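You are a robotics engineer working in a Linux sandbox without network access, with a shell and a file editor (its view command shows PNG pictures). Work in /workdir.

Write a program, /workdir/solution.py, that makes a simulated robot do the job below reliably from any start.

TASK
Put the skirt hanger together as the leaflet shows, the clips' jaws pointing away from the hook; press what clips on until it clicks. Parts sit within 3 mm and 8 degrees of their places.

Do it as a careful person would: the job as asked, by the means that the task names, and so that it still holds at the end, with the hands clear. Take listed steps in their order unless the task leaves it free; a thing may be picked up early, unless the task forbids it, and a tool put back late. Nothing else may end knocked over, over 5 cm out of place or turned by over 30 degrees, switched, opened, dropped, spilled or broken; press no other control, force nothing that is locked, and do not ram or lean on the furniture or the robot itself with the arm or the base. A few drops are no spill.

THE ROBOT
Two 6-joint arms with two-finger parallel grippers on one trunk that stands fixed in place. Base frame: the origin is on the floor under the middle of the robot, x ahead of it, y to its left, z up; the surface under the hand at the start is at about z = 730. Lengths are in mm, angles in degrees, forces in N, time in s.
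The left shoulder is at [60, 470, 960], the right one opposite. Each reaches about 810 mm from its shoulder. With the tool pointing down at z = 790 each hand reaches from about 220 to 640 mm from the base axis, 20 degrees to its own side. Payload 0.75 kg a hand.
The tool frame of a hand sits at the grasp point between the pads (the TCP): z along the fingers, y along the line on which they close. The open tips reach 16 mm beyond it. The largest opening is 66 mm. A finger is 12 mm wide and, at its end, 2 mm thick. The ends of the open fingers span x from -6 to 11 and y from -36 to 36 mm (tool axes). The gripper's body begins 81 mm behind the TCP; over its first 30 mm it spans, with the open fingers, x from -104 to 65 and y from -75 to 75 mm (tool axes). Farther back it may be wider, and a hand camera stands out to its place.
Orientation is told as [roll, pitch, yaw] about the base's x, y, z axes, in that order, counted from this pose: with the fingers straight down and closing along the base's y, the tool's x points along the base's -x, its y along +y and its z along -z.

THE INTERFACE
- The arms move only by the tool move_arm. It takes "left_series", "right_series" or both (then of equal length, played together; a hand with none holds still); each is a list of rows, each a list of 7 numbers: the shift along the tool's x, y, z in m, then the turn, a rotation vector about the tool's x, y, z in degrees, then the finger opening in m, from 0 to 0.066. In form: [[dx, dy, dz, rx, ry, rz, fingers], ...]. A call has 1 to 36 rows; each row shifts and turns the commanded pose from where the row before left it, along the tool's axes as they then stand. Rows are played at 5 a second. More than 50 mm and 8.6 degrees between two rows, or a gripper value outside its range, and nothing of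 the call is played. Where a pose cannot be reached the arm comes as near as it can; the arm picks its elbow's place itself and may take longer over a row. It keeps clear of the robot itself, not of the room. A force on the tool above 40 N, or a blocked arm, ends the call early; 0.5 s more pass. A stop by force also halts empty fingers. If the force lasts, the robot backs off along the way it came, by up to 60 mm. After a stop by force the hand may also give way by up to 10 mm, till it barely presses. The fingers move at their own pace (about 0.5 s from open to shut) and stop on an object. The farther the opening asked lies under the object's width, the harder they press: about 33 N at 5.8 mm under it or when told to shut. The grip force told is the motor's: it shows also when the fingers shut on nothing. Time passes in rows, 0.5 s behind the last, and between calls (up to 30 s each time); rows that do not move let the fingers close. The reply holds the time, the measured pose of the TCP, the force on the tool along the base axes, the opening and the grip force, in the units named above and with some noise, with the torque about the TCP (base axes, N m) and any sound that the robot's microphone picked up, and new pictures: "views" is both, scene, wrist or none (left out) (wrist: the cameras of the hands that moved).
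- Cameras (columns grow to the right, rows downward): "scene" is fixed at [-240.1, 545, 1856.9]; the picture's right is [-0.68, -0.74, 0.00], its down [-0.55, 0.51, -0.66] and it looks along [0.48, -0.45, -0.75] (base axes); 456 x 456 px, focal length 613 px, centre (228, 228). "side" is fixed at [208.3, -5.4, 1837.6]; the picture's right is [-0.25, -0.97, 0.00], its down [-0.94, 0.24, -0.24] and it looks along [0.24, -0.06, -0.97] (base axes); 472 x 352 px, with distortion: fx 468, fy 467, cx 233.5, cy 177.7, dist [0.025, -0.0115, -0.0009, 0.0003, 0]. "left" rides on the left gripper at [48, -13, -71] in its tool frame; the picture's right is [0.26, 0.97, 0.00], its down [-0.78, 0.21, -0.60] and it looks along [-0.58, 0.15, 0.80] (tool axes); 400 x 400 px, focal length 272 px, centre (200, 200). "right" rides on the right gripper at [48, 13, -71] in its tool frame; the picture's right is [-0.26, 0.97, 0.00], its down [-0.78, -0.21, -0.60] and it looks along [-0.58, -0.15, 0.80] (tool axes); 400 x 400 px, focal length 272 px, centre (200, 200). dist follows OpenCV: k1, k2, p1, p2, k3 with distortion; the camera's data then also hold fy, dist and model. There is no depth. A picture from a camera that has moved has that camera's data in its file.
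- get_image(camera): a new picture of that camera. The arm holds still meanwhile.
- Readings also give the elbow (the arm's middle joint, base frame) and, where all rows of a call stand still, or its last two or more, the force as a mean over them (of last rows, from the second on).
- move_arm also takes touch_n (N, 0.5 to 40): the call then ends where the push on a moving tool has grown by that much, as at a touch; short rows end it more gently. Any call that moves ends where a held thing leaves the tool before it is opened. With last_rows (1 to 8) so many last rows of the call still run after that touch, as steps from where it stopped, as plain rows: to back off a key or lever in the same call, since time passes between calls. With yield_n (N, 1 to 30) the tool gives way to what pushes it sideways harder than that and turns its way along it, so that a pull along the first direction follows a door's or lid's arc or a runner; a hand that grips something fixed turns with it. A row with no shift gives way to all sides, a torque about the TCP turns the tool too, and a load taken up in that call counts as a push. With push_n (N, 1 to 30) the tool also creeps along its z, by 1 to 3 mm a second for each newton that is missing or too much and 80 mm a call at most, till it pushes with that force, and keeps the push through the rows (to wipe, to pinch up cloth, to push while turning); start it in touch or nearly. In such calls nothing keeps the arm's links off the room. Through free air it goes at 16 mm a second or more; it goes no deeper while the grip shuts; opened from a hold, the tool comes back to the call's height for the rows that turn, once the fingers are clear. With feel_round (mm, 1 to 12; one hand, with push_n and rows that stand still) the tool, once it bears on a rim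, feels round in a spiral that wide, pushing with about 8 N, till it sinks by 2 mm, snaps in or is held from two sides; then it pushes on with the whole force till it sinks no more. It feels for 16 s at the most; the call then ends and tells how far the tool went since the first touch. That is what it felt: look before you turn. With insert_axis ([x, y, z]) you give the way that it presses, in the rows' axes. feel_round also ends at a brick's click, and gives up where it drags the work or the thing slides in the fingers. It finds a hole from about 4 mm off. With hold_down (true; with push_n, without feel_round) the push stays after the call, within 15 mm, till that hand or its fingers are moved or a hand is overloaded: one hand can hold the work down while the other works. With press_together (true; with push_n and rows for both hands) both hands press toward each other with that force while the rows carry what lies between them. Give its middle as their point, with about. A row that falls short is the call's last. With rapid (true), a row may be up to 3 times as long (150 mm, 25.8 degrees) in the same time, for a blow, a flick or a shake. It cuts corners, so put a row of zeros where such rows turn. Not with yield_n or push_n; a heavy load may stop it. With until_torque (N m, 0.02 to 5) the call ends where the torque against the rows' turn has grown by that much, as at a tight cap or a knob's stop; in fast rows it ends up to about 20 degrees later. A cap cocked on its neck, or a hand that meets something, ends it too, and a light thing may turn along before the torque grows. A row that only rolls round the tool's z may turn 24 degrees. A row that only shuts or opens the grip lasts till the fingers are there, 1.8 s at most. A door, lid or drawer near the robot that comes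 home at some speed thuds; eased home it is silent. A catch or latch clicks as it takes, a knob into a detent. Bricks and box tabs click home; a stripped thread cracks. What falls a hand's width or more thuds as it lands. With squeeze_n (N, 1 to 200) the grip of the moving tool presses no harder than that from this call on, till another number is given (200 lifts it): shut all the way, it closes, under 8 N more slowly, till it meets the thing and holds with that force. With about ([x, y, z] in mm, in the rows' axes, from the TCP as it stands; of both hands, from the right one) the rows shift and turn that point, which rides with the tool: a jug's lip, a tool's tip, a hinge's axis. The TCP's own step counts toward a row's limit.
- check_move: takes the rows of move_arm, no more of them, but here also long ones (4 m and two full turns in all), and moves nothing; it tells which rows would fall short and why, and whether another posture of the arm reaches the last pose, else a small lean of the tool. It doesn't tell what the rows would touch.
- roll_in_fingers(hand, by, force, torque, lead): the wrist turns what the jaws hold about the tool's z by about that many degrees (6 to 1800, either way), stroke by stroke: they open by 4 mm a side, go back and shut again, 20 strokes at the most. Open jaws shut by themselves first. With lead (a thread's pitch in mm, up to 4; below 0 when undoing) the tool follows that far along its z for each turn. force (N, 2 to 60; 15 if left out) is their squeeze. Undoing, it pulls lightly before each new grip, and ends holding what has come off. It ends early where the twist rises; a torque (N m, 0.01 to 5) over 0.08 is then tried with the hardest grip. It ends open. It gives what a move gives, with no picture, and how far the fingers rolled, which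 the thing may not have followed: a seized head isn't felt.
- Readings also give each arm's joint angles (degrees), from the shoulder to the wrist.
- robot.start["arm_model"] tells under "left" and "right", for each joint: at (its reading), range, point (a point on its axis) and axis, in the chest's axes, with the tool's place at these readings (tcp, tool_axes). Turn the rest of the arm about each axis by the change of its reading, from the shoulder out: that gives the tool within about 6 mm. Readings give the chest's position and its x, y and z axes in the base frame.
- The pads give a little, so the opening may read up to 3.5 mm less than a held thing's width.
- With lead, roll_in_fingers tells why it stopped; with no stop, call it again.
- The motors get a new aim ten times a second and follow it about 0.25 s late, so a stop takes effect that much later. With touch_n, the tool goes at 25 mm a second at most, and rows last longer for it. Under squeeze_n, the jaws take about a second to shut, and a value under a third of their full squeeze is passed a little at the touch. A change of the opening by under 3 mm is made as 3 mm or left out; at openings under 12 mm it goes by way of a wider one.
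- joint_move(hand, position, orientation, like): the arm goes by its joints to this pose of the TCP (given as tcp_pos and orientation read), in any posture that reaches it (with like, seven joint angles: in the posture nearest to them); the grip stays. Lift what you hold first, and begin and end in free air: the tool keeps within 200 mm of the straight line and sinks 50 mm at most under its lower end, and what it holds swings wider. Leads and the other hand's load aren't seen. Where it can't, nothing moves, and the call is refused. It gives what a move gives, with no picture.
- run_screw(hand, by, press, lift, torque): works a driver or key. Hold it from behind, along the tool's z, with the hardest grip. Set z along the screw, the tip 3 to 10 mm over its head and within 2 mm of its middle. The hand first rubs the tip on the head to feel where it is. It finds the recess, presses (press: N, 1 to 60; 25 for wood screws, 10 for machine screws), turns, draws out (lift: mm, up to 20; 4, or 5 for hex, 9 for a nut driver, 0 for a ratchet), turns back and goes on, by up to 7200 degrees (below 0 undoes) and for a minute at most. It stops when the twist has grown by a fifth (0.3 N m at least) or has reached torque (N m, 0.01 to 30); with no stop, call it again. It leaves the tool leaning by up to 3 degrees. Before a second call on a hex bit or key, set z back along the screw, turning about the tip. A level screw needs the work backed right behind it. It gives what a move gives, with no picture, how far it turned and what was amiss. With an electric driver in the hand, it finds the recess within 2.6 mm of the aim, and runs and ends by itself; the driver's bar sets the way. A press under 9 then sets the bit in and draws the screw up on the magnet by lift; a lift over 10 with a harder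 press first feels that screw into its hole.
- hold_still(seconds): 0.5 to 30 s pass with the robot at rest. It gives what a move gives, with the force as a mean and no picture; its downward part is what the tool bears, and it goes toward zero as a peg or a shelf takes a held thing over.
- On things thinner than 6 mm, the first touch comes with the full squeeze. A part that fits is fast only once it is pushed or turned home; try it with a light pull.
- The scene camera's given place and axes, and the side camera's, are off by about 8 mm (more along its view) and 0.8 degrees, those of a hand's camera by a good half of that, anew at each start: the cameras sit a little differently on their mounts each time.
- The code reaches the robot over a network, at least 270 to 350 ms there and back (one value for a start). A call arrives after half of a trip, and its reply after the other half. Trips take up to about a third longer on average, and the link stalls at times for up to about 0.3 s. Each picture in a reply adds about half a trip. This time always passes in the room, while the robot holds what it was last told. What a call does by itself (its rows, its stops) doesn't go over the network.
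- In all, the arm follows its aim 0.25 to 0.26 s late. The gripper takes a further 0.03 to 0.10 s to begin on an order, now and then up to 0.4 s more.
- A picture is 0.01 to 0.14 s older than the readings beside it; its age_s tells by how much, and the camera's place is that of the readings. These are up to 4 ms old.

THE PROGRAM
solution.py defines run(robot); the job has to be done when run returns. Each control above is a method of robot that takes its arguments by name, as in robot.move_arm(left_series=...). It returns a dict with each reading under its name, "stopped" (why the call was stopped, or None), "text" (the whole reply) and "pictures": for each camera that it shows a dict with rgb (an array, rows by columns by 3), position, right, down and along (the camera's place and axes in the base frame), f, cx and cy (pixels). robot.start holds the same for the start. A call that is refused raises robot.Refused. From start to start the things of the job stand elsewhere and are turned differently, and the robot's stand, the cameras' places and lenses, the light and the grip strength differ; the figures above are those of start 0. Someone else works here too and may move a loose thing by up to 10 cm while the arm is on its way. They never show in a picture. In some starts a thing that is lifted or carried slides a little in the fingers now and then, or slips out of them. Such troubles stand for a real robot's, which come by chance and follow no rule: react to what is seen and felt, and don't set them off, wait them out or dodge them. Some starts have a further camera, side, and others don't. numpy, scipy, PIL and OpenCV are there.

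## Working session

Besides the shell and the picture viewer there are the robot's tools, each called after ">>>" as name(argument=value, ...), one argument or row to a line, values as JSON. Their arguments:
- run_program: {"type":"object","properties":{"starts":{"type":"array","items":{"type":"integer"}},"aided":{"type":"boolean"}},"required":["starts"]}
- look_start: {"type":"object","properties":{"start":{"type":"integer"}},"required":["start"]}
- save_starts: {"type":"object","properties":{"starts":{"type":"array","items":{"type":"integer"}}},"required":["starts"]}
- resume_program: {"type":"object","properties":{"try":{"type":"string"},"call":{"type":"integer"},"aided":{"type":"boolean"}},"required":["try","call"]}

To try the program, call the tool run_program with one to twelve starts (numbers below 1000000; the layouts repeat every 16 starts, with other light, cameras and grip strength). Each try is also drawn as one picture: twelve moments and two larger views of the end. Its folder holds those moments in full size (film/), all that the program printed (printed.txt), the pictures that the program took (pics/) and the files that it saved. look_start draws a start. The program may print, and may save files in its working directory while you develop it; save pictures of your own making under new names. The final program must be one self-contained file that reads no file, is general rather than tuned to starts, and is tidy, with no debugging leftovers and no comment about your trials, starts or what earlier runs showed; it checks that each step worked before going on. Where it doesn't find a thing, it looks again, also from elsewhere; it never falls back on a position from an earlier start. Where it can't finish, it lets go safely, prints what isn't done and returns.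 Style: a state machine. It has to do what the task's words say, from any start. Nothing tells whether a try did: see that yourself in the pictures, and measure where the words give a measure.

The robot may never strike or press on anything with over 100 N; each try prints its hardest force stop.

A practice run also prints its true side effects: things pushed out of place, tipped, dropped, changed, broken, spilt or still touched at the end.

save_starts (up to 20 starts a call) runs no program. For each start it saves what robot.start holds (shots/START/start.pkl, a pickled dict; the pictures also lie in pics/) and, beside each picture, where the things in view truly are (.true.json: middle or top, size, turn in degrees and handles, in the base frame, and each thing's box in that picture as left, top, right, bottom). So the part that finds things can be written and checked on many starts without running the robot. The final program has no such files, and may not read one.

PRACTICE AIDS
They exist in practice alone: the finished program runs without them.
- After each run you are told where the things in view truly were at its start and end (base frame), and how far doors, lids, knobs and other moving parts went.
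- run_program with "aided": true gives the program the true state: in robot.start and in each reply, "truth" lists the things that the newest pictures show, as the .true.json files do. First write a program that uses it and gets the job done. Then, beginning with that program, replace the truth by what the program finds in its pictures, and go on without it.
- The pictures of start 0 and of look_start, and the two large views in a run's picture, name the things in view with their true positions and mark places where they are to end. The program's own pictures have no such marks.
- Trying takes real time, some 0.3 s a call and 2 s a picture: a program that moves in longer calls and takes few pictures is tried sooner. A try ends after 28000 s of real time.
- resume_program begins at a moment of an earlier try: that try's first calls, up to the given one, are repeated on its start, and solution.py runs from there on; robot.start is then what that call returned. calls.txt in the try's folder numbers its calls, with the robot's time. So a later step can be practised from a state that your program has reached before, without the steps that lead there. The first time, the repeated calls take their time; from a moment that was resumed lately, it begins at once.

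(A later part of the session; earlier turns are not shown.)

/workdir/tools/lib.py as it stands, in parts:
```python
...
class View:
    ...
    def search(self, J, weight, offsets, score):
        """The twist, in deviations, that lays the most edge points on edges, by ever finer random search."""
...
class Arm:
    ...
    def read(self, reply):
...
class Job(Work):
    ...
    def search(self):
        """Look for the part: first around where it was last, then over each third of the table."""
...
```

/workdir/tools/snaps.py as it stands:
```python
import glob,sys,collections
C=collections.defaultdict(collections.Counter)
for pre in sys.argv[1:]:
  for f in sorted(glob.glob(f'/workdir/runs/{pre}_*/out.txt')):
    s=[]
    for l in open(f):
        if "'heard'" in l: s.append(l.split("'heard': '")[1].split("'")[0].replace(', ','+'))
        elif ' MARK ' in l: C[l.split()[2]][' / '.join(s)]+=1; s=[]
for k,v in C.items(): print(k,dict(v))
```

>>> run_program(
  starts=[337,344,348,349,350,351,352,353,354,355,356,357],
)

```text
start 337: the program ran to its end; ended at 1423 s after 610 calls; force stops 0; side effects: none; picture: runs/060_start337/film.png
truly, at the start (base frame, mm): hanger frame middle [434.0, -60.0, 741.0], turned -20.0 degrees; clip bar middle [450.0, 180.0, 748.0], turned 0.0 degrees; clip bar middle [450.0, 223.0, 748.0], turned 0.0 degrees; clip bar middle [450.0, 266.0, 748.0], turned 0.0 degrees; side strip middle [450.0, 310.0, 747.0], turned -90.0 degrees; side strip middle [450.0, 356.0, 747.0], turned -90.0 degrees; skirt clip middle [334.0, -331.0, 745.0], turned -82.0 degrees; skirt clip middle [339.0, -404.0, 745.0], turned -91.0 degrees; skirt clip middle [344.0, -480.0, 745.0], turned -84.0 degrees; skirt clip middle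 [412.0, -325.0, 745.0], turned -82.0 degrees; skirt clip middle [405.0, -414.0, 745.0], turned -96.0 degrees; skirt clip middle [422.0, -475.0, 745.0], turned -84.0 degrees; hanger hook middle [534.0, -336.0, 746.0], turned -86.0 degrees; head plate middle [480.0, -455.0, 739.0], turned -86.0 degrees; size marker middle [531.0, -452.0, 743.0], turned -86.0 degrees; corner cap middle [580.0, -419.0, 742.0], turned 4.0 degrees
truly, at the end (base frame, mm): hanger frame middle [379.0, -85.0, 741.0], turned -89.0 degrees; clip bar middle [414.0, -85.0, 743.0], turned -89.0 degrees; clip bar middle [355.0, -85.0, 743.0], turned -89.0 degrees; clip bar middle [295.0, -86.0, 743.0], turned -89.0 degrees; side strip middle [356.0, -221.0, 749.0], turned 91.0 degrees; side strip middle [352.0, 49.0, 749.0], turned -89.0 degrees; skirt clip middle [405.0, -160.0, 743.0], turned -90.0 degrees; skirt clip middle [343.0, -11.0, 743.0], turned -89.0 degrees; skirt clip middle [285.0, -162.0, 743.0], turned -89.0 degrees; skirt clip middle [403.0, -10.0, 743.0], turned -89.0 degrees; skirt clip middle [345.0, -161.0, 743.0], turned -89.0 degrees; skirt clip middle [283.0, -12.0, 743.0], turned -90.0 degrees; hanger hook middle [509.0, -83.0, 742.0], turned -89.0 degrees; head plate middle [464.0, -84.0, 751.0], turned 91.0 degrees; size marker middle [492.0, -84.0, 744.0], turned 91.0 degrees; corner cap middle [462.0, 51.0, 745.0], turned 35.0 degrees
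The clip has slipped out of the fingers.
The hanger is assembled.

start 344: the program ran to its end; ended at 1199 s after 511 calls; force stops 0; side effects: none; picture: runs/060_start344/film.png
truly, at the start (base frame, mm): hanger frame middle [399.0, -151.0, 741.0], turned 169.0 degrees; clip bar middle [400.0, 80.0, 748.0], turned 0.0 degrees; clip bar middle [400.0, 123.0, 748.0], turned 0.0 degrees; clip bar middle [400.0, 166.0, 748.0], turned 0.0 degrees; side strip middle [400.0, 210.0, 747.0], turned -90.0 degrees; side strip middle [400.0, 256.0, 747.0], turned -90.0 degrees; skirt clip middle [285.0, -421.0, 745.0], turned -86.0 degrees; skirt clip middle [285.0, -494.0, 745.0], turned -95.0 degrees; skirt clip middle [285.0, -570.0, 745.0], turned -88.0 degrees; skirt clip middle [359.0, -435.0, 745.0], turned 12.0 degrees; skirt clip middle [363.0, -494.0, 745.0], turned -95.0 degrees; skirt clip middle [363.0, -570.0, 745.0], turned -88.0 degrees; hanger hook middle [484.0, -440.0, 746.0], turned -90.0 degrees; head plate middle [422.0, -555.0, 739.0], turned -90.0 degrees; size marker middle [473.0, -555.0, 743.0], turned -90.0 degrees; corner cap middle [525.0, -525.0, 742.0], turned 0.0 degrees
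truly, at the end (base frame, mm): hanger frame middle [379.0, -122.0, 741.0], turned -91.0 degrees; clip bar middle [414.0, -123.0, 743.0], turned -91.0 degrees; clip bar middle [355.0, -121.0, 743.0], turned -91.0 degrees; clip bar middle [295.0, -120.0, 743.0], turned -91.0 degrees; side strip middle [352.0, -256.0, 749.0], turned -91.0 degrees; side strip middle [357.0, 14.0, 749.0], turned -91.0 degrees; skirt clip middle [406.0, -47.0, 743.0], turned -91.0 degrees; skirt clip middle [286.0, -45.0, 743.0], turned -90.0 degrees; skirt clip middle [283.0, -195.0, 743.0], turned -91.0 degrees; skirt clip middle [343.0, -196.0, 743.0], turned -91.0 degrees; skirt clip middle [403.0, -197.0, 743.0], turned -91.0 degrees; skirt clip middle [346.0, -46.0, 743.0], turned -90.0 degrees; hanger hook middle [509.0, -123.0, 742.0], turned -90.0 degrees; head plate middle [465.0, -123.0, 751.0], turned 90.0 degrees; size marker middle [493.0, -123.0, 744.0], turned -91.0 degrees; corner cap middle [467.0, 12.0, 745.0], turned 59.0 degrees
The hanger is assembled.

start 348: the program ran to its end; ended at 1123 s after 453 calls; force stops 0; side effects: none; picture: runs/060_start348/film.png
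truly, at the start (base frame, mm): hanger frame middle [435.0, -35.0, 741.0], turned -147.0 degrees; clip bar middle [450.0, 180.0, 748.0], turned 0.0 degrees; clip bar middle [450.0, 223.0, 748.0], turned 0.0 degrees; clip bar middle [450.0, 266.0, 748.0], turned 0.0 degrees; side strip middle [450.0, 310.0, 747.0], turned -90.0 degrees; side strip middle [450.0, 356.0, 747.0], turned -90.0 degrees; skirt clip middle [335.0, -321.0, 745.0], turned -86.0 degrees; skirt clip middle [335.0, -394.0, 745.0], turned -95.0 degrees; skirt clip middle [335.0, -470.0, 745.0], turned -88.0 degrees; skirt clip middle [414.0, -301.0, 745.0], turned -109.0 degrees; skirt clip middle [438.0, -383.0, 745.0], turned 66.0 degrees; skirt clip middle [413.0, -470.0, 745.0], turned -88.0 degrees; hanger hook middle [534.0, -340.0, 746.0], turned -90.0 degrees; head plate middle [472.0, -455.0, 739.0], turned -90.0 degrees; size marker middle [523.0, -455.0, 743.0], turned -90.0 degrees; corner cap middle [550.0, -412.0, 742.0], turned 99.0 degrees
truly, at the end (base frame, mm): hanger frame middle [385.0, -80.0, 741.0], turned -89.0 degrees; clip bar middle [421.0, -79.0, 743.0], turned -89.0 degrees; clip bar middle [361.0, -81.0, 743.0], turned -89.0 degrees; clip bar middle [301.0, -82.0, 743.0], turned -89.0 degrees; side strip middle [363.0, -215.0, 749.0], turned 91.0 degrees; side strip middle [358.0, 54.0, 749.0], turned -89.0 degrees; skirt clip middle [412.0, -155.0, 743.0], turned -89.0 degrees; skirt clip middle [352.0, -156.0, 743.0], turned -90.0 degrees; skirt clip middle [292.0, -157.0, 743.0], turned -89.0 degrees; skirt clip middle [409.0, -5.0, 743.0], turned -89.0 degrees; skirt clip middle [349.0, -6.0, 743.0], turned -89.0 degrees; skirt clip middle [289.0, -7.0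, 743.0], turned -89.0 degrees; hanger hook middle [515.0, -78.0, 742.0], turned -89.0 degrees; head plate middle [471.0, -79.0, 751.0], turned -89.0 degrees; size marker middle [499.0, -78.0, 744.0], turned 90.0 degrees; corner cap middle [468.0, 56.0, 745.0], turned -172.0 degrees
The bar has slipped out of the fingers.
The hanger is assembled.

start 349: the program ran to its end; ended at 1334 s after 565 calls; force stops 0; side effects: none; picture: runs/060_start349/film.png
truly, at the start (base frame, mm): hanger frame middle [457.0, -85.0, 741.0], turned -13.0 degrees; clip bar middle [450.0, 180.0, 748.0], turned 0.0 degrees; clip bar middle [450.0, 223.0, 748.0], turned 0.0 degrees; clip bar middle [450.0, 266.0, 748.0], turned 0.0 degrees; side strip middle [450.0, 310.0, 747.0], turned -90.0 degrees; side strip middle [450.0, 356.0, 747.0], turned -90.0 degrees; skirt clip middle [340.0, -318.0, 745.0], turned -89.0 degrees; skirt clip middle [337.0, -391.0, 745.0], turned -98.0 degrees; skirt clip middle [333.0, -467.0, 745.0], turned -91.0 degrees; skirt clip middle [405.0, -336.0, 745.0], turned -144.0 degrees; skirt clip middle [415.0, -395.0, 745.0], turned -98.0 degrees; skirt clip middle [411.0, -471.0, 745.0], turned -91.0 degrees; hanger hook middle [539.0, -346.0, 746.0], turned -93.0 degrees; head plate middle [471.0, -458.0, 739.0], turned -93.0 degrees; size marker middle [522.0, -461.0, 743.0], turned -93.0 degrees; corner cap middle [590.0, -427.0, 742.0], turned -13.0 degrees
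truly, at the end (base frame, mm): hanger frame middle [387.0, -93.0, 741.0], turned -87.0 degrees; clip bar middle [422.0, -91.0, 743.0], turned -87.0 degrees; clip bar middle [363.0, -94.0, 743.0], turned -87.0 degrees; clip bar middle [302.0, -96.0, 743.0], turned -87.0 degrees; side strip middle [369.0, -229.0, 749.0], turned -87.0 degrees; side strip middle [357.0, 41.0, 749.0], turned -87.0 degrees; skirt clip middle [409.0, -17.0, 743.0], turned -88.0 degrees; skirt clip middle [416.0, -167.0, 743.0], turned -88.0 degrees; skirt clip middle [349.0, -20.0, 743.0], turned -88.0 degrees; skirt clip middle [290.0, -22.0, 743.0], turned -87.0 degrees; skirt clip middle [296.0, -172.0, 743.0], turned -88.0 degrees; skirt clip middle [356.0, -169.0, 743.0], turned -88.0 degrees; hanger hook middle [517.0, -87.0, 742.0], turned -87.0 degrees; head plate middle [473.0, -89.0, 751.0], turned 92.0 degrees; size marker middle [501.0, -88.0, 744.0], turned 92.0 degrees; corner cap middle [479.0, -224.0, 745.0], turned 177.0 degrees
The cap has slipped out of the fingers.
The hanger is assembled.

start 350: the program ran to its end; ended at 1122 s after 477 calls; force stops 0; side effects: none; picture: runs/060_start350/film.png
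truly, at the start (base frame, mm): hanger frame middle [412.0, -111.0, 741.0], turned -98.0 degrees; clip bar middle [450.0, 130.0, 748.0], turned 0.0 degrees; clip bar middle [450.0, 173.0, 748.0], turned 0.0 degrees; clip bar middle [450.0, 216.0, 748.0], turned 0.0 degrees; side strip middle [450.0, 260.0, 747.0], turned -90.0 degrees; side strip middle [450.0, 306.0, 747.0], turned -90.0 degrees; skirt clip middle [335.0, -371.0, 745.0], turned -86.0 degrees; skirt clip middle [335.0, -444.0, 745.0], turned -95.0 degrees; skirt clip middle [335.0, -520.0, 745.0], turned -88.0 degrees; skirt clip middle [413.0, -371.0, 745.0], turned -86.0 degrees; skirt clip middle [413.0, -444.0, 745.0], turned -95.0 degrees; skirt clip middle [413.0, -520.0, 745.0], turned -88.0 degrees; hanger hook middle [534.0, -390.0, 746.0], turned -90.0 degrees; head plate middle [472.0, -505.0, 739.0], turned -90.0 degrees; size marker middle [523.0, -505.0, 743.0], turned -90.0 degrees; corner cap middle [579.0, -511.0, 742.0], turned -86.0 degrees
truly, at the end (base frame, mm): hanger frame middle [370.0, -111.0, 741.0], turned -90.0 degrees; clip bar middle [405.0, -111.0, 743.0], turned -90.0 degrees; clip bar middle [345.0, -111.0, 743.0], turned -90.0 degrees; clip bar middle [285.0, -111.0, 743.0], turned -90.0 degrees; side strip middle [345.0, -246.0, 749.0], turned -90.0 degrees; side strip middle [345.0, 24.0, 749.0], turned -90.0 degrees; skirt clip middle [395.0, -36.0, 743.0], turned -90.0 degrees; skirt clip middle [335.0, -36.0, 743.0], turned -90.0 degrees; skirt clip middle [275.0, -36.0, 743.0], turned -90.0 degrees; skirt clip middle [395.0, -186.0, 743.0], turned -90.0 degrees; skirt clip middle [335.0, -186.0, 743.0], turned -90.0 degrees; skirt clip middle [275.0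, -186.0, 743.0], turned -90.0 degrees; hanger hook middle [500.0, -111.0, 742.0], turned -90.0 degrees; head plate middle [455.0, -111.0, 751.0], turned 90.0 degrees; size marker middle [483.0, -111.0, 744.0], turned -89.0 degrees; corner cap middle [455.0, 24.0, 745.0], turned -26.0 degrees
The hanger is assembled.

start 351: the program ran to its end; ended at 1166 s after 497 calls; force stops 0; side effects: none; picture: runs/060_start351/film.png
truly, at the start (base frame, mm): hanger frame middle [411.0, -73.0, 741.0], turned -91.0 degrees; clip bar middle [450.0, 180.0, 748.0], turned 0.0 degrees; clip bar middle [450.0, 223.0, 748.0], turned 0.0 degrees; clip bar middle [450.0, 266.0, 748.0], turned 0.0 degrees; side strip middle [450.0, 310.0, 747.0], turned -90.0 degrees; side strip middle [450.0, 356.0, 747.0], turned -90.0 degrees; skirt clip middle [335.0, -321.0, 745.0], turned -86.0 degrees; skirt clip middle [335.0, -394.0, 745.0], turned -95.0 degrees; skirt clip middle [335.0, -470.0, 745.0], turned -88.0 degrees; skirt clip middle [413.0, -321.0, 745.0], turned -86.0 degrees; skirt clip middle [413.0, -394.0, 745.0], turned -95.0 degrees; skirt clip middle [413.0, -470.0, 745.0], turned -88.0 degrees; hanger hook middle [534.0, -340.0, 746.0], turned -90.0 degrees; head plate middle [472.0, -455.0, 739.0], turned -90.0 degrees; size marker middle [523.0, -455.0, 743.0], turned -90.0 degrees; corner cap middle [575.0, -425.0, 742.0], turned 0.0 degrees
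truly, at the end (base frame, mm): hanger frame middle [369.0, -97.0, 741.0], turned -90.0 degrees; clip bar middle [405.0, -97.0, 743.0], turned -90.0 degrees; clip bar middle [344.0, -97.0, 743.0], turned -90.0 degrees; clip bar middle [284.0, -97.0, 743.0], turned -90.0 degrees; side strip middle [345.0, -232.0, 749.0], turned -90.0 degrees; side strip middle [345.0, 38.0, 749.0], turned -90.0 degrees; skirt clip middle [395.0, -22.0, 743.0], turned -91.0 degrees; skirt clip middle [335.0, -22.0, 743.0], turned -90.0 degrees; skirt clip middle [275.0, -22.0, 743.0], turned -89.0 degrees; skirt clip middle [395.0, -172.0, 743.0], turned -90.0 degrees; skirt clip middle [335.0, -172.0, 743.0], turned -90.0 degrees; skirt clip middle [275.0, -172.0, 743.0], turned -90.0 degrees; hanger hook middle [499.0, -97.0, 742.0], turned -90.0 degrees; head plate middle [455.0, -97.0, 751.0], turned -90.0 degrees; size marker middle [483.0, -97.0, 744.0], turned -90.0 degrees; corner cap middle [455.0, 38.0, 745.0], turned 30.0 degrees
The hanger is assembled.

start 352: the program ran to its end; ended at 1217 s after 507 calls; force stops 1, the hardest at 40 N; side effects: none; picture: runs/060_start352/film.png
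truly, at the start (base frame, mm): hanger frame middle [410.0, -50.0, 741.0], turned -90.0 degrees; clip bar middle [450.0, 180.0, 748.0], turned 0.0 degrees; clip bar middle [450.0, 223.0, 748.0], turned 0.0 degrees; clip bar middle [450.0, 266.0, 748.0], turned 0.0 degrees; side strip middle [450.0, 310.0, 747.0], turned -90.0 degrees; side strip middle [450.0, 356.0, 747.0], turned -90.0 degrees; skirt clip middle [335.0, -321.0, 745.0], turned -86.0 degrees; skirt clip middle [335.0, -394.0, 745.0], turned -95.0 degrees; skirt clip middle [335.0, -470.0, 745.0], turned -88.0 degrees; skirt clip middle [413.0, -321.0, 745.0], turned -86.0 degrees; skirt clip middle [413.0, -394.0, 745.0], turned -95.0 degrees; skirt clip middle [413.0, -470.0, 745.0], turned -88.0 degrees; hanger hook middle [534.0, -340.0, 746.0], turned -90.0 degrees; head plate middle [472.0, -455.0, 739.0], turned -90.0 degrees; size marker middle [523.0, -455.0, 743.0], turned -90.0 degrees; corner cap middle [575.0, -425.0, 742.0], turned 0.0 degrees
truly, at the end (base frame, mm): hanger frame middle [380.0, -94.0, 741.0], turned -89.0 degrees; clip bar middle [416.0, -94.0, 743.0], turned -89.0 degrees; clip bar middle [356.0, -95.0, 743.0], turned -89.0 degrees; clip bar middle [296.0, -96.0, 743.0], turned -89.0 degrees; side strip middle [359.0, -229.0, 749.0], turned 91.0 degrees; side strip middle [353.0, 41.0, 749.0], turned -89.0 degrees; skirt clip middle [408.0, -168.0, 743.0], turned -90.0 degrees; skirt clip middle [284.0, -21.0, 743.0], turned -89.0 degrees; skirt clip middle [288.0, -171.0, 743.0], turned -90.0 degrees; skirt clip middle [404.0, -19.0, 743.0], turned -88.0 degrees; skirt clip middle [344.0, -20.0, 743.0], turned -89.0 degrees; skirt clip middle [348.0, -170.0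, 743.0], turned -90.0 degrees; hanger hook middle [510.0, -92.0, 742.0], turned -89.0 degrees; head plate middle [466.0, -92.0, 751.0], turned 90.0 degrees; size marker middle [494.0, -92.0, 744.0], turned 91.0 degrees; corner cap middle [463.0, 43.0, 745.0], turned 31.0 degrees
The hanger is assembled.

start 353: the program ran to its end; ended at 1358 s after 592 calls; force stops 0; side effects: none; picture: runs/060_start353/film.png
truly, at the start (base frame, mm): hanger frame middle [434.0, -60.0, 741.0], turned -20.0 degrees; clip bar middle [450.0, 180.0, 748.0], turned 0.0 degrees; clip bar middle [450.0, 223.0, 748.0], turned 0.0 degrees; clip bar middle [450.0, 266.0, 748.0], turned 0.0 degrees; side strip middle [450.0, 310.0, 747.0], turned -90.0 degrees; side strip middle [450.0, 356.0, 747.0], turned -90.0 degrees; skirt clip middle [334.0, -331.0, 745.0], turned -82.0 degrees; skirt clip middle [339.0, -404.0, 745.0], turned -91.0 degrees; skirt clip middle [344.0, -480.0, 745.0], turned -84.0 degrees; skirt clip middle [412.0, -325.0, 745.0], turned -82.0 degrees; skirt clip middle [405.0, -414.0, 745.0], turned -96.0 degrees; skirt clip middle [422.0, -475.0, 745.0], turned -84.0 degrees; hanger hook middle [534.0, -336.0, 746.0], turned -86.0 degrees; head plate middle [480.0, -455.0, 739.0], turned -86.0 degrees; size marker middle [531.0, -452.0, 743.0], turned -86.0 degrees; corner cap middle [580.0, -419.0, 742.0], turned 4.0 degrees
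truly, at the end (base frame, mm): hanger frame middle [374.0, -86.0, 741.0], turned -89.0 degrees; clip bar middle [410.0, -86.0, 743.0], turned -89.0 degrees; clip bar middle [350.0, -86.0, 743.0], turned -89.0 degrees; clip bar middle [290.0, -87.0, 743.0], turned -89.0 degrees; side strip middle [352.0, -221.0, 749.0], turned -89.0 degrees; side strip middle [348.0, 49.0, 749.0], turned -89.0 degrees; skirt clip middle [401.0, -160.0, 743.0], turned -90.0 degrees; skirt clip middle [339.0, -11.0, 743.0], turned -90.0 degrees; skirt clip middle [279.0, -12.0, 743.0], turned -89.0 degrees; skirt clip middle [399.0, -10.0, 743.0], turned -88.0 degrees; skirt clip middle [281.0, -162.0, 743.0], turned -89.0 degrees; skirt clip middle [341.0, -161.0, 743.0], turned -90.0 degrees; hanger hook middle [504.0, -84.0, 742.0], turned -90.0 degrees; head plate middle [460.0, -84.0, 751.0], turned 91.0 degrees; size marker middle [488.0, -84.0, 744.0], turned 91.0 degrees; corner cap middle [458.0, 51.0, 745.0], turned 34.0 degrees
The strip does not go on as it is held, and is laid aside.
The hanger is assembled.

start 354: the program ran to its end; ended at 1226 s after 504 calls; force stops 0; side effects: none; picture: runs/060_start354/film.png
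truly, at the start (base frame, mm): hanger frame middle [418.0, -64.0, 741.0], turned -132.0 degrees; clip bar middle [450.0, 180.0, 748.0], turned 0.0 degrees; clip bar middle [450.0, 223.0, 748.0], turned 0.0 degrees; clip bar middle [450.0, 266.0, 748.0], turned 0.0 degrees; side strip middle [450.0, 310.0, 747.0], turned -90.0 degrees; side strip middle [450.0, 356.0, 747.0], turned -90.0 degrees; skirt clip middle [335.0, -321.0, 745.0], turned -86.0 degrees; skirt clip middle [335.0, -394.0, 745.0], turned -95.0 degrees; skirt clip middle [335.0, -470.0, 745.0], turned -88.0 degrees; skirt clip middle [413.0, -321.0, 745.0], turned -86.0 degrees; skirt clip middle [408.0, -394.0, 745.0], turned -27.0 degrees; skirt clip middle [413.0, -470.0, 745.0], turned -88.0 degrees; hanger hook middle [534.0, -340.0, 746.0], turned -90.0 degrees; head plate middle [472.0, -455.0, 739.0], turned -90.0 degrees; size marker middle [523.0, -455.0, 743.0], turned -90.0 degrees; corner cap middle [563.0, -462.0, 742.0], turned -109.0 degrees
truly, at the end (base frame, mm): hanger frame middle [370.0, -95.0, 741.0], turned -88.0 degrees; clip bar middle [405.0, -93.0, 743.0], turned -88.0 degrees; clip bar middle [346.0, -95.0, 743.0], turned -88.0 degrees; clip bar middle [285.0, -97.0, 743.0], turned -88.0 degrees; side strip middle [349.0, -230.0, 749.0], turned -88.0 degrees; side strip middle [341.0, 40.0, 749.0], turned -88.0 degrees; skirt clip middle [393.0, -19.0, 743.0], turned -88.0 degrees; skirt clip middle [333.0, -21.0, 743.0], turned -88.0 degrees; skirt clip middle [273.0, -22.0, 743.0], turned -89.0 degrees; skirt clip middle [398.0, -169.0, 743.0], turned -88.0 degrees; skirt clip middle [338.0, -171.0, 743.0], turned -88.0 degrees; skirt clip middle [278.0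, -172.0, 743.0], turned -89.0 degrees; hanger hook middle [500.0, -90.0, 742.0], turned -88.0 degrees; head plate middle [455.0, -92.0, 751.0], turned -88.0 degrees; size marker middle [483.0, -91.0, 744.0], turned -88.0 degrees; corner cap middle [451.0, 43.0, 745.0], turned -78.0 degrees
The hanger is assembled.

start 355: the program ran to its end; ended at 1143 s after 497 calls; force stops 0; side effects: none; picture: runs/060_start355/film.png
truly, at the start (base frame, mm): hanger frame middle [399.0, -101.0, 741.0], turned -87.0 degrees; clip bar middle [450.0, 180.0, 748.0], turned 0.0 degrees; clip bar middle [450.0, 223.0, 748.0], turned 0.0 degrees; clip bar middle [450.0, 266.0, 748.0], turned 0.0 degrees; side strip middle [450.0, 310.0, 747.0], turned -90.0 degrees; side strip middle [450.0, 356.0, 747.0], turned -90.0 degrees; skirt clip middle [335.0, -321.0, 745.0], turned -86.0 degrees; skirt clip middle [335.0, -394.0, 745.0], turned -95.0 degrees; skirt clip middle [335.0, -470.0, 745.0], turned -88.0 degrees; skirt clip middle [413.0, -321.0, 745.0], turned -86.0 degrees; skirt clip middle [413.0, -394.0, 745.0], turned -95.0 degrees; skirt clip middle [413.0, -470.0, 745.0], turned -88.0 degrees; hanger hook middle [534.0, -340.0, 746.0], turned -90.0 degrees; head plate middle [472.0, -455.0, 739.0], turned -90.0 degrees; size marker middle [523.0, -455.0, 743.0], turned -90.0 degrees; corner cap middle [575.0, -425.0, 742.0], turned 0.0 degrees
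truly, at the end (base frame, mm): hanger frame middle [384.0, -88.0, 741.0], turned -90.0 degrees; clip bar middle [420.0, -88.0, 743.0], turned -90.0 degrees; clip bar middle [360.0, -88.0, 743.0], turned -90.0 degrees; clip bar middle [300.0, -87.0, 743.0], turned -90.0 degrees; side strip middle [358.0, -223.0, 749.0], turned -90.0 degrees; side strip middle [360.0, 47.0, 749.0], turned -90.0 degrees; skirt clip middle [289.0, -162.0, 743.0], turned -91.0 degrees; skirt clip middle [409.0, -163.0, 743.0], turned -91.0 degrees; skirt clip middle [349.0, -163.0, 743.0], turned -90.0 degrees; skirt clip middle [410.0, -13.0, 743.0], turned -91.0 degrees; skirt clip middle [350.0, -13.0, 743.0], turned -90.0 degrees; skirt clip middle [290.0, -13.0, 743.0], turned -91.0 degrees; hanger hook middle [514.0, -89.0, 742.0], turned -90.0 degrees; head plate middle [469.0, -89.0, 751.0], turned -91.0 degrees; size marker middle [497.0, -89.0, 744.0], turned 90.0 degrees; corner cap middle [470.0, 46.0, 745.0], turned 30.0 degrees
The hanger is assembled.

start 356: the program ran to its end; ended at 1185 s after 491 calls; force stops 0; side effects: none; picture: runs/060_start356/film.png
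truly, at the start (base frame, mm): hanger frame middle [500.0, -30.0, 741.0], turned 92.0 degrees; clip bar middle [433.0, 180.0, 748.0], turned -2.0 degrees; clip bar middle [434.0, 223.0, 748.0], turned -2.0 degrees; clip bar middle [436.0, 266.0, 748.0], turned -2.0 degrees; side strip middle [437.0, 310.0, 747.0], turned -92.0 degrees; side strip middle [438.0, 356.0, 747.0], turned -92.0 degrees; skirt clip middle [334.0, -349.0, 745.0], turned -81.0 degrees; skirt clip middle [341.0, -422.0, 745.0], turned -90.0 degrees; skirt clip middle [348.0, -498.0, 745.0], turned -83.0 degrees; skirt clip middle [412.0, -342.0, 745.0], turned -81.0 degrees; skirt clip middle [415.0, -440.0, 745.0], turned -54.0 degrees; skirt clip middle [426.0, -491.0, 745.0], turned -83.0 degrees; hanger hook middle [535.0, -350.0, 746.0], turned -85.0 degrees; head plate middle [483.0, -471.0, 739.0], turned -85.0 degrees; size marker middle [534.0, -466.0, 743.0], turned -85.0 degrees; corner cap middle [568.0, -429.0, 742.0], turned 26.0 degrees
truly, at the end (base frame, mm): hanger frame middle [385.0, -97.0, 741.0], turned -91.0 degrees; clip bar middle [421.0, -98.0, 743.0], turned -91.0 degrees; clip bar middle [361.0, -97.0, 743.0], turned -91.0 degrees; clip bar middle [301.0, -96.0, 743.0], turned 89.0 degrees; side strip middle [360.0, -232.0, 749.0], turned -90.0 degrees; side strip middle [362.0, 38.0, 749.0], turned -91.0 degrees; skirt clip middle [350.0, -172.0, 743.0], turned -91.0 degrees; skirt clip middle [410.0, -173.0, 743.0], turned -91.0 degrees; skirt clip middle [290.0, -171.0, 743.0], turned -91.0 degrees; skirt clip middle [412.0, -23.0, 743.0], turned -91.0 degrees; skirt clip middle [292.0, -21.0, 743.0], turned -91.0 degrees; skirt clip middle [352.0,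 -22.0, 743.0], turned -91.0 degrees; hanger hook middle [515.0, -98.0, 742.0], turned -90.0 degrees; head plate middle [471.0, -98.0, 751.0], turned 89.0 degrees; size marker middle [499.0, -98.0, 744.0], turned 89.0 degrees; corner cap middle [472.0, 37.0, 745.0], turned 56.0 degrees
The hanger is assembled.

start 357: the program ran to its end; ended at 1068 s after 464 calls; force stops 0; side effects: none; picture: runs/060_start357/film.png
truly, at the start (base frame, mm): hanger frame middle [443.0, -58.0, 741.0], turned -34.0 degrees; clip bar middle [450.0, 180.0, 748.0], turned 0.0 degrees; clip bar middle [450.0, 223.0, 748.0], turned 0.0 degrees; clip bar middle [450.0, 266.0, 748.0], turned 0.0 degrees; side strip middle [450.0, 310.0, 747.0], turned -90.0 degrees; side strip middle [450.0, 356.0, 747.0], turned -90.0 degrees; skirt clip middle [331.0, -322.0, 745.0], turned -86.0 degrees; skirt clip middle [330.0, -395.0, 745.0], turned -95.0 degrees; skirt clip middle [329.0, -472.0, 745.0], turned -88.0 degrees; skirt clip middle [409.0, -322.0, 745.0], turned -86.0 degrees; skirt clip middle [408.0, -396.0, 745.0], turned -95.0 degrees; skirt clip middle [407.0, -472.0, 745.0], turned -88.0 degrees; hanger hook middle [530.0, -343.0, 746.0], turned -90.0 degrees; head plate middle [466.0, -457.0, 739.0], turned -90.0 degrees; size marker middle [517.0, -458.0, 743.0], turned -90.0 degrees; corner cap middle [570.0, -428.0, 742.0], turned 0.0 degrees
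truly, at the end (base frame, mm): hanger frame middle [379.0, -88.0, 741.0], turned -91.0 degrees; clip bar middle [415.0, -89.0, 743.0], turned -91.0 degrees; clip bar middle [355.0, -88.0, 743.0], turned -91.0 degrees; clip bar middle [295.0, -87.0, 743.0], turned -91.0 degrees; side strip middle [353.0, -223.0, 749.0], turned 89.0 degrees; side strip middle [357.0, 47.0, 749.0], turned -91.0 degrees; skirt clip middle [404.0, -164.0, 743.0], turned -91.0 degrees; skirt clip middle [286.0, -12.0, 743.0], turned -91.0 degrees; skirt clip middle [344.0, -163.0, 743.0], turned -91.0 degrees; skirt clip middle [406.0, -14.0, 743.0], turned -90.0 degrees; skirt clip middle [346.0, -13.0, 743.0], turned -91.0 degrees; skirt clip middle [284.0, -162.0, 743.0], turned -92.0 degrees; hanger hook middle [509.0, -90.0, 742.0], turned -91.0 degrees; head plate middle [465.0, -89.0, 751.0], turned -91.0 degrees; size marker middle [493.0, -90.0, 744.0], turned -92.0 degrees; corner cap middle [467.0, 46.0, 745.0], turned 29.0 degrees
The hanger is assembled.
```

```bash
cd /workdir && python3 tools/sum.py 060 | cut -c1-260; python3 tools/snaps.py 060 | tr '\n' ';'; echo; grep -n -B14 -A8 "STOP" runs/060_start352/out.txt | cut -c1-220
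```

```text
060_start337 re:78[ff] 1:45[t1] 2:38 3:46[t1] 4:37 5:29[t1] 6:21 7:34[STOP@302 SETBA@303 DROPP@304 s] 8:28[t1] 9:18 10:20 11:34 12:17 13:30[t1] 14:27 15:80[t8] 16:27[t1] ||  #610 END 16 t= 1422.8 cpu 64
060_start344 re:62 1:36 2:32 3:72[t3] 4:33 5:22 6:19 7:17 8:19 9:22 10:22 11:17 12:19 13:48[t1] 14:28[t1] 15:26[t1] 16:16 ||  #511 END 16 t= 1198.8 cpu 49
060_start348 re:65 1:45[STOP@74 SETBA@75 DROPP@76 s] 2:36 3:21 4:37 5:22 6:22 7:16 8:18 9:31[t1] 10:21 11:17 12:20 13:20 14:23 15:20 16:18 ||  #453 END 16 t= 1123.2 cpu 64
060_start349 re:61 1:41[t1] 2:39 3:63[t4] 4:29 5:30[t1] 6:19 7:16 8:23 9:19 10:19 11:16 12:17 13:20 14:20 15:20 16:112[STOP@461 SETBA@462 DROPP@463 s t2 s RESCU@524 t1] ||  #565 END 16 t= 1334.1 cpu 62
060_start350 re:61 1:34 2:44[t1] 3:36 4:30 5:24 6:30[t1] 7:20 8:17 9:19 10:18 11:19 12:17 13:21 14:47[t1] 15:21 16:18 ||  #477 END 16 t= 1121.7 cpu 49
060_start351 re:59 1:37 2:35 3:39[t1] 4:51[t2] 5:21 6:23 7:35[t2] 8:18 9:17 10:19 11:17 12:16 13:39 14:31[t1] 15:22 16:17 ||  #497 END 16 t= 1165.7 cpu 53
060_start352 re:58 1:34 2:34 3:35 4:39[t1] 5:18 6:19 7:18 8:18 9:19 10:18 11:18 12:21 13:89[STOP@411 SETBA@412 t3 ph] 14:30 15:18 16:20 ||  #507 END 16 t= 1216.7 cpu 56
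060_start353 re:59 1:31 2:35 3:44[t1] 4:44[t1] 5:109[aside] 6:41[t1] 7:17 8:17 9:22 10:20 11:19 12:18 13:32 14:46[t2] 15:18 16:19 ||  #592 END 16 t= 1357.4 cpu 65
060_start354 re:85[ff] 1:47[t2] 2:36 3:37 4:42 5:19 6:33[t1] 7:17 8:18 9:16 10:19 11:19 12:19 13:24 14:36 15:19 16:17 ||  #504 END 16 t= 1225.8 cpu 58
060_start355 re:59 1:40 2:39 3:47[t1] 4:32 5:35[t2] 6:22 7:18 8:20 9:21 10:21 11:17 12:30[t2] 13:23 14:33[t1] 15:20 16:19 ||  #497 END 16 t= 1142.7 cpu 51
060_start356 re:64 1:38 2:56[t2] 3:42[t1] 4:35 5:19 6:20 7:18 8:35[t2] 9:16 10:18 11:17 12:32[t1] 13:25 14:21 15:17 16:17 ||  #491 END 16 t= 1185.3 cpu 54
060_start357 re:62 1:34 2:36 3:40[t2] 4:34 5:18 6:33[t1] 7:22 8:22 9:20 10:19 11:16 12:26[t1] 13:20 14:21 15:20 16:20 ||  #464 END 16 t= 1067.9 cpu 52
ready {'': 12};1 {'': 12};2 {'': 12};3 {'': 12};4 {'snap': 12};5 {'snap': 12};6 {'snap': 12};7 {'snap': 12};8 {'snap': 12};9 {'snap': 12};10 {'snap': 12};11 {'snap': 12};12 {'': 12};13 {'snap+snap': 12};14 {'snap': 12};15 {'snap': 12};16 {'snap': 12};
534-#398 see frame right 339.15 0.82 [-0.59  2.32 -0.37  0.11  0.06 -0.02]
535-#398 STATE carry plate
536-#399 held 0.89 187.76 [-1.61 -0.05 -5.41 -0.01 -1.25  0.23] 22.9
537-#399 see frame right 385.38 0.72 [ 0.24  0.46 -0.19  0.16 -0.41 -0.08]
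538-#399 see frame right 120.63 0.72 [-0.93 -0.24  0.57 -0.28  0.34  0.38]
539-#399 STATE insert plate
540-#404 hover [ 0.44 -0.64  9.02 -0.07 -0.21  0.22] 
541-#405 probe [-1.99  1.86  3.92  0.36  0.28  0.28] [-4.1 -3.6  6.1]
542-#406 down [-2.73  2.46  3.53  0.57  0.57  0.25] [2.5 3.4 7.1]
543-#406 STATE press plate
544-#407 press [-2.65  2.59  2.55  0.57  0.67  0.14] [-2.2 -2.2 13.7]
545-#408 press [-2.63  2.66  2.5   0.18  1.08 -0.17] [-0.8 -1.4 19.1]
546-#409 press [-2.56  2.68  2.32  0.19  1.18 -0.18] [-1.9 -1.7 24.6]
547-#410 press [-2.37  2.54  2.12 -0.11  1.39 -0.37] [-1.1 -2.8 29.9]
548:#411      t=1010.0 move_arm STOP stopped in row 5 (right hand): the force on the tool passed its limit at 40 N (the readings are from after the stop); the commanded pose is now the measured one {}
549-#412 SETBACK press:2029 press_on:2069 bear_down:909 play:825 send:839
550-#412 STATE recover plate
551-#414 STATE bring_frame plate
552-#414 STATE carry plate
553-#415 held 0.87 187.75 [-1.59 -0.05 -5.28 -0.14 -1.4   0.22] 22.9
554-#415 see frame right 384.54 0.76 [-0.52  2.14 -0.44  0.27 -0.33  0.08]
555-#415 see frame right 116.87 0.8 [-1.06 -0.1   0.47 -0.28  0.31  0.18]
556-#415 STATE insert plate
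```

```bash
cd /workdir && cat > tools/slides.py <<'E'
"""slides.py PREFIX...: steps in which the part was seen to have slid up in the fingers"""
import sys,glob,re,numpy as np
for pre in sys.argv[1:]:
  for r in sorted(glob.glob('/workdir/runs/%s*'%pre)):
    try: L=open(r+'/out.txt').read().split('\n')
    except OSError: continue
    seq=[];name='';last=0
    for l in L:
        m=re.match(r'#(\d+) (.*)',l)
        if not m: continue
        t=m[2]
        if t.startswith('STATE'):
            s=t.split()[1]; name=t.split()[2]
            if s in('press','set_aside','push_home','pick'): seq.append(s[:2].upper())
        if t.startswith('held'):
            v=np.array(re.search(r'\[(.*?)\]',t)[1].split(),float)
            x=v[0]*(abs(v[0])>0.8); z=v[2]*(abs(v[2])>2)*(x!=0)
            seq.append((round(0.454*x+0.891*z,1),round(0.454*v[0]+0.891*v[2],1)))
        if t.startswith('MARK'):
            if any(isinstance(s,tuple) and min(s)<-3 for s in seq):
                print(r.split('/')[-1],t.split()[1],name,int(m[1])-last,' '.join(s if isinstance(s,str) else ('%g'%s[0] if s[0]==s[1] else '%g/%g'%s) for s in seq)[:200])
            seq=[];last=int(m[1])
E
python3 tools/slides.py 050 051 058 060
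```

```text
050_start315 13 plate 74 PI -0/-2.1 -0/-2.6 -0/-2.3 PR -0/-2.7 -0/-2.7 PR -0/-3.1 0.7/0 PR
058_start1051 13 plate 201 PI -0/-1.6 PR -5.5 -5.5 -5.8 -6 -5.5 PR -5.7 PR -5.6 PR PI -9.7 -9.8 -9.9 -9.8 -9.9 -9.8 -9.8 -9.8 -9.8 -9.9 SE -9.8 PI 0 PR
060_start352 13 plate 89 PI -0/-1.1 PR -5.3 PR -5.3 PR -5.6 PR -5.4 PR PU
```

```bash
cd /workdir && f(){ awk "/MARK $2 /,/MARK $3 /" runs/$1/out.txt | grep -vE "see frame|STATE (carry|insert|choose)" | cut -c1-110 | sed -n "$4"; }; f 060_start352 12 13 1,28p; echo; f 060_start353 4 5 5,42p; echo; f 060_start337 14 15 5,40p
```

```text
#349 MARK 12 t= 885.9 cpu 48
#349 STATE inspect plate
#349 move right 4.36 (468.0 -448.0 735.0 y88.9 t0.0) (3.8 0.0 18.2 y0.0 t180.0) True
#350 inspect 0.87 208.53 (470.4 -448.2 734.4 y90.4 t0.7) 
#350 level (470.4 -448.7 734.5 y90.3 t0.0) 18.21 0 True
#350 STATE pick plate
#353 at [ 0.19 -0.57 -0.28  0.03  0.07 -0.28] [-4.8 -1.5  2.4] 38.8
#354 grip 22.9 [-4.9 -0.5  3.5]
#354 appears [-0.2  -0.06 -1.33 -0.03 -1.48 -0.18] 0.79
#354 STATE lift plate
#357 held 0.86 182.65 [-0.1  -0.03 -1.18  0.11  1.52  0.24] 22.9
#360 hover [-0.65 -0.34  9.7   0.13  0.17  0.05] 
#361 probe [-1.68  0.97  2.5   0.24  0.35  0.01] [-6.2 -6.4  3.5]
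#362 down [-1.99  1.42  2.49  0.35  0.45  0.  ] [-0.9 -0.3  7.4]
#362 STATE press plate
#363 press [-1.99  1.52  2.19  0.35  0.45 -0.  ] [ 4.4  4.  14.1]
#364 press [-1.74  1.91  2.28  0.16  0.75 -0.31] [ 1.6  0.6 18.5]
#365 press [-1.71  1.95  2.09 -0.13  1.07 -0.41] [ 7.4  5.1 26.3]
#366 press [-2.05  1.45  1.18 -0.32  1.37 -0.63] [ 4.1  2.1 27.8]
#367 press [-1.47  1.55 -2.01 -0.42  1.37 -0.74] [ 4.1  1.5 32. ]
#368 STATE retry plate
#370 held 0.84 185.88 [-1.46  0.02 -5.17  0.1   0.46  0.11] 22.9
#377 hover [ 0.22  0.44  8.58 -0.05  0.06 -0.05] 
#378 probe [-1.72  0.8   3.33  0.37  0.24  0.2 ] [4.3 4.6 8.7]
#379 down [-1.57  0.79  3.47  0.27  0.35  0.2 ] [-4.8 -2.2  8.4]
#379 STATE press plate
#380 press [-1.5   1.11  2.98  0.27  0.44  0.09] [ 1.9  2.  14.4]
#381 press [-0.94  1.31  2.29 -0.02  0.74 -0.32] [ 4.9  4.2 18.9]

#215 level (446.6 352.8 744.5 y-90.1 t0.0) 90.0 110 True
#215 STATE pick strip
#218 at [ 1.07  0.27  1.38 -0.06  0.34  0.12] [-4.6  1.4  2.6] 33.0
#219 grip 16.8 [-3.2 -0.2  0.9]
#219 appears [-6.5   0.04 -0.63  0.09 -0.1  -0.26] 0.77
#219 STATE lift strip
#221 held 0.88 175.94 [-0.05 -0.02  0.1   0.25  0.01 -0.08] 16.8
#225 hover [ 0.27  0.57 11.    0.21 -0.05  0.09] 
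#226 probe [ 0.17  0.28  7.89  0.21 -0.05  0.09] [-2.3  3.9 12. ]
#226 STATE retry strip
#228 held 0.87 176.99 [-0.05 -0.02  0.07  0.31  0.45 -0.02] 16.8
#233 hover [ 0.47  0.21 12.2   0.11 -0.15 -0.01] 
#234 probe [-0.74 -0.63  7.89 -0.08  0.15 -0.21] [-4.8  6.  10.2]
#234 STATE retry strip
#236 held 0.88 174.27 [-0.04 -0.02  0.05  0.28  0.1  -0.04] 16.8
#238 hover [-0.11 -0.04 10.81 -0.09 -0.14  0.16] 
#239 probe [-0.28 -0.13  8.01 -0.1  -0.24  0.16] [-2.3  2.9 11.9]
#239 STATE retry strip
#241 held 0.89 173.45 [-0.05 -0.02  0.02  0.33  0.12  0.05] 16.8
#243 hover [ 0.04 -1.12 12.21 -0.1  -0.14  0.54] 
#244 probe [-0.45 -1.12  7.91 -0.2  -0.14  0.54] [-4.1  6.3 12. ]
#244 STATE retry strip
#246 held 0.88 173.56 [-0.05 -0.02  0.01  0.32  0.02  0.03] 16.8
#252 hover [-0.33 -0.13 11.    0.01  0.15 -0.14] 
#253 probe [ 2.54  1.56  7.91  0.11 -0.05 -0.04] [-5.5  9.4  8.7]
#253 STATE retry strip
#255 held 0.89 174.04 [-0.07 -0.02  0.02  0.33  0.27  0.13] 16.8
#260 hover [-0.94  2.84 11.3   0.12  0.06 -0.22] 
#261 probe [ 2.41  4.63  7.7   0.5  -0.35 -0.02] [-2.4  4.1  7.3]
#261 STATE retry strip
#263 held 0.89 173.74 [-0.09 -0.01 -0.    0.34  0.62  0.25] 16.8
#267 hover [-1.36  1.89 11.12  0.01 -0.04  0.16] 
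#268 probe [-1.36  1.93  7.82  0.1  -0.35  0.16] [-1.5  4.7  9.2]
#268 STATE retry strip
#270 held 0.89 174.08 [-0.09 -0.02 -0.03  0.3   0.27  0.2 ] 16.8
#275 hover [ 0.18 -0.17 10.42  0.01  0.04 -0.01] 
#276 probe [ 3.29  2.87  7.92  0.59 -0.57  0.1 ] [-2.5  4.   7.5]
#276 STATE retry strip

#503 level (580.1 -421.1 732.8 y29.9 t0.0) 42.43 148 True
#503 move right 30.89 (580.1 -421.1 732.8 y29.9 t0.0) (-2.9 0.0 19.9 y0.0 t156.0) True
#504 inspect 1.0 57.32 (580.6 -420.9 731.9 y29.9 t0.0) 
#504 level (580.0 -421.1 732.9 y29.9 t0.0) 42.39 140 True
#504 STATE pick cap
#507 at [-1.17 -0.21 -0.03 -0.08 -0.25  0.01] [-4.4  0.   2.1] 36.7
#508 grip 20.6 [-3.1  0.4  3.1]
#508 appears [-1.41 -0.24  0.65 -0.02  0.55  0.02] 1.0
#508 STATE lift cap
#510 held 1.0 32.36 [-0.03 -0.08  0.31  0.01  0.08 -0.03] 20.6
#516 hover [-0.24  0.62 11.82  0.   -0.07  0.09] 
#517 probe [ 4.96 -0.01  7.77 -0.01 -1.18 -0.29] [-6.4 -7.7  6. ]
#517 STATE retry cap
#519 held 1.0 32.34 [-0.02 -0.11  0.43  0.03 -0.02 -0.05] 20.6
#525 hover [ 0.09  0.06 11.32 -0.09 -0.07  0.03] 
#526 probe [ 1.77 -1.41  7.83 -0.   -0.38 -0.32] [-7.2 -7.2  5. ]
#526 STATE retry cap
#528 held 1.0 32.32 [-0.01 -0.14  0.53  0.04 -0.14 -0.08] 20.6
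#530 hover [ 0.69  0.49 10.89  0.18  0.33  0.15] 
#531 probe [ 3.91 -1.31  7.86 -0.28 -0.97  0.19] [0.6 0.4 3.8]
#531 STATE retry cap
#533 held 1.0 32.32 [ 0.01 -0.17  0.6   0.06 -0.29 -0.1 ] 20.6
#536 hover [ 0.46 -0.48 11.    0.09  0.03 -0.12] 
#537 probe [ 2.13 -0.28  7.93  0.09 -0.67  0.  ] [0.5 1.3 5.7]
#537 STATE retry cap
#539 held 1.0 32.31 [ 0.02 -0.2   0.72  0.07 -0.39 -0.13] 20.6
#542 hover [-0.89  0.54  8.49  0.19  0.23  0.03] 
#543 probe [ 2.1   0.27  8.02  0.09 -0.57  0.01] [-0.5 -0.2  5.4]
#543 STATE retry cap
#545 held 1.0 32.31 [ 0.03 -0.22  0.74  0.08 -0.5  -0.16] 20.6
#551 hover [ 0.16 -0.18 11.63 -0.09 -0.08 -0.36] 
#552 probe [ 4.32 -2.41  7.95 -0.19 -0.68 -0.29] [-7.6 -7.6  5.9]
#553 down [ 6.91 -2.85  7.62 -0.39 -1.68 -0.65] [3.6 3.9 7.4]
#553 STATE retry cap
#555 held 1.0 32.08 [ 0.09 -0.29  1.26  0.08  0.26 -0.15] 20.6
#557 hover [ 2.02  1.05 10.95 -0.2  -0.36 -0.47] 
```

```bash
cd /workdir && cat > tools/apps.py <<'E'
"""apps.py PREFIX...: how far the part appears from where it was expected, against the tries that it took"""
import sys,glob,re,numpy as np,collections
R=collections.defaultdict(list)
for pre in sys.argv[1:]:
  for r in sorted(glob.glob('/workdir/runs/%s*'%pre)):
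    try: L=open(r+'/out.txt').read().split('\n')
    except OSError: continue
    cur=None;final=False
    for l in L:
        m=re.match(r'#(\d+) (.*)',l)
        if not m: continue
        t=m[2]
        if t.startswith('STATE'): s,name=t.split()[1:3]
        if t.startswith('appears'):
            v=np.array(re.search(r'\[(.*?)\]',t)[1].split(),float); cur=(r.split('/')[-1],int(m[1]),v,float(t.split()[-1]))
        if t.startswith('IN ') and cur: R[name].append((*cur,int(t.split()[2]))); cur=None
        if t.startswith('STATE set_aside') and cur: R[name].append((*cur,10)); cur=None
for k,v in R.items():
    x=np.array([a[2][0] for a in v]); tr=np.array([a[4] for a in v])
    print(k,len(v),'x mean %.1f sd %.1f'%(x.mean(),x.std()),'tries',np.bincount(tr).tolist())
    for a in v:
        if abs(a[2][0])>3.2 or a[4]>=5: print('   ',a[0],a[1],a[2][:3],a[3],'tries',a[4])
E
python3 tools/apps.py 050 051 058 060; grep -E "^#[0-9]+ (level|inspect)" runs/060_start353/out.txt | sed -n 9,20p
```

```text
bar 139 x mean -0.8 sd 1.0 tries [105, 20, 9, 3, 1, 0, 0, 0, 0, 0, 1]
    058_start333 139 [0.01 0.09 0.13] 0.98 tries 10
    060_start357 138 [-3.21  0.23  1.89] 0.95 tries 2
strip 93 x mean 0.3 sd 0.9 tries [70, 16, 5, 1, 0, 0, 0, 0, 0, 0, 1]
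    060_start353 219 [-6.5   0.04 -0.63] 0.77 tries 10
clip 277 x mean 0.8 sd 0.6 tries [255, 19, 2, 0, 0, 0, 0, 0, 0, 0, 1]
    058_start1051 253 [ 1.12  0.36 -1.4 ] 0.94 tries 10
hook 46 x mean -0.2 sd 0.7 tries [36, 5, 2, 1, 1, 0, 0, 0, 0, 0, 1]
    051_start326 394 [-2.33  0.33 -0.54] 0.82 tries 10
plate 48 x mean 0.0 sd 0.4 tries [33, 7, 1, 3, 0, 0, 2, 1, 0, 0, 1]
    050_start315 373 [ 0.1  -0.59 -1.59] 0.78 tries 6
    050_start318 416 [-0.62 -0.25  0.13] 0.91 tries 6
    058_start1051 420 [ 0.76  0.01 -1.59] 0.75 tries 7
    058_start1051 512 [-1.59  1.03 -1.18] 0.43 tries 10
marker 46 x mean -1.0 sd 0.7 tries [21, 17, 5, 2, 0, 1]
    051_start333 406 [-1.38 -0.15 -0.49] 0.83 tries 5
cap 93 x mean -0.7 sd 0.9 tries [80, 7, 4, 0, 0, 0, 0, 1, 1]
    051_start333 503 [-4.46 -0.2  -0.46] 0.99 tries 7
    060_start337 508 [-1.41 -0.24  0.65] 1.0 tries 8
    060_start349 476 [-5.4  -2.36  1.32] 0.71 tries 2
#93 inspect 0.94 214.34 (453.3 221.1 745.3 y-0.4 t0.7) 
#93 level (452.8 221.2 744.9 y-0.3 t0.2) 30.66 21 True
#107 inspect 0.88 298.36 (324.6 -100.9 736.9 y90.1 t0.4) 
#107 level (324.5 -101.1 737.2 y90.1 t0.1) 72.78 0 False
#127 inspect 0.94 232.83 (452.6 264.6 744.9 y-180.0 t0.4) 
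#127 level (452.5 264.7 744.6 y-180.0 t0.1) 27.18 0 True
#128 inspect 0.94 242.07 (452.7 264.4 745.0 y180.0 t0.5) 
#128 level (452.6 264.5 744.6 y-180.0 t0.1) 27.43 0 True
#142 inspect 0.87 309.23 (322.4 -100.7 737.0 y90.5 t0.4) 
#142 level (322.4 -100.8 737.5 y90.5 t0.1) 12.46 0 False
#171 inspect 0.92 173.79 (451.3 306.9 745.5 y89.9 t0.5) 
#171 level (452.4 307.0 744.7 y90.0 t0.0) 28.9 0 True
```

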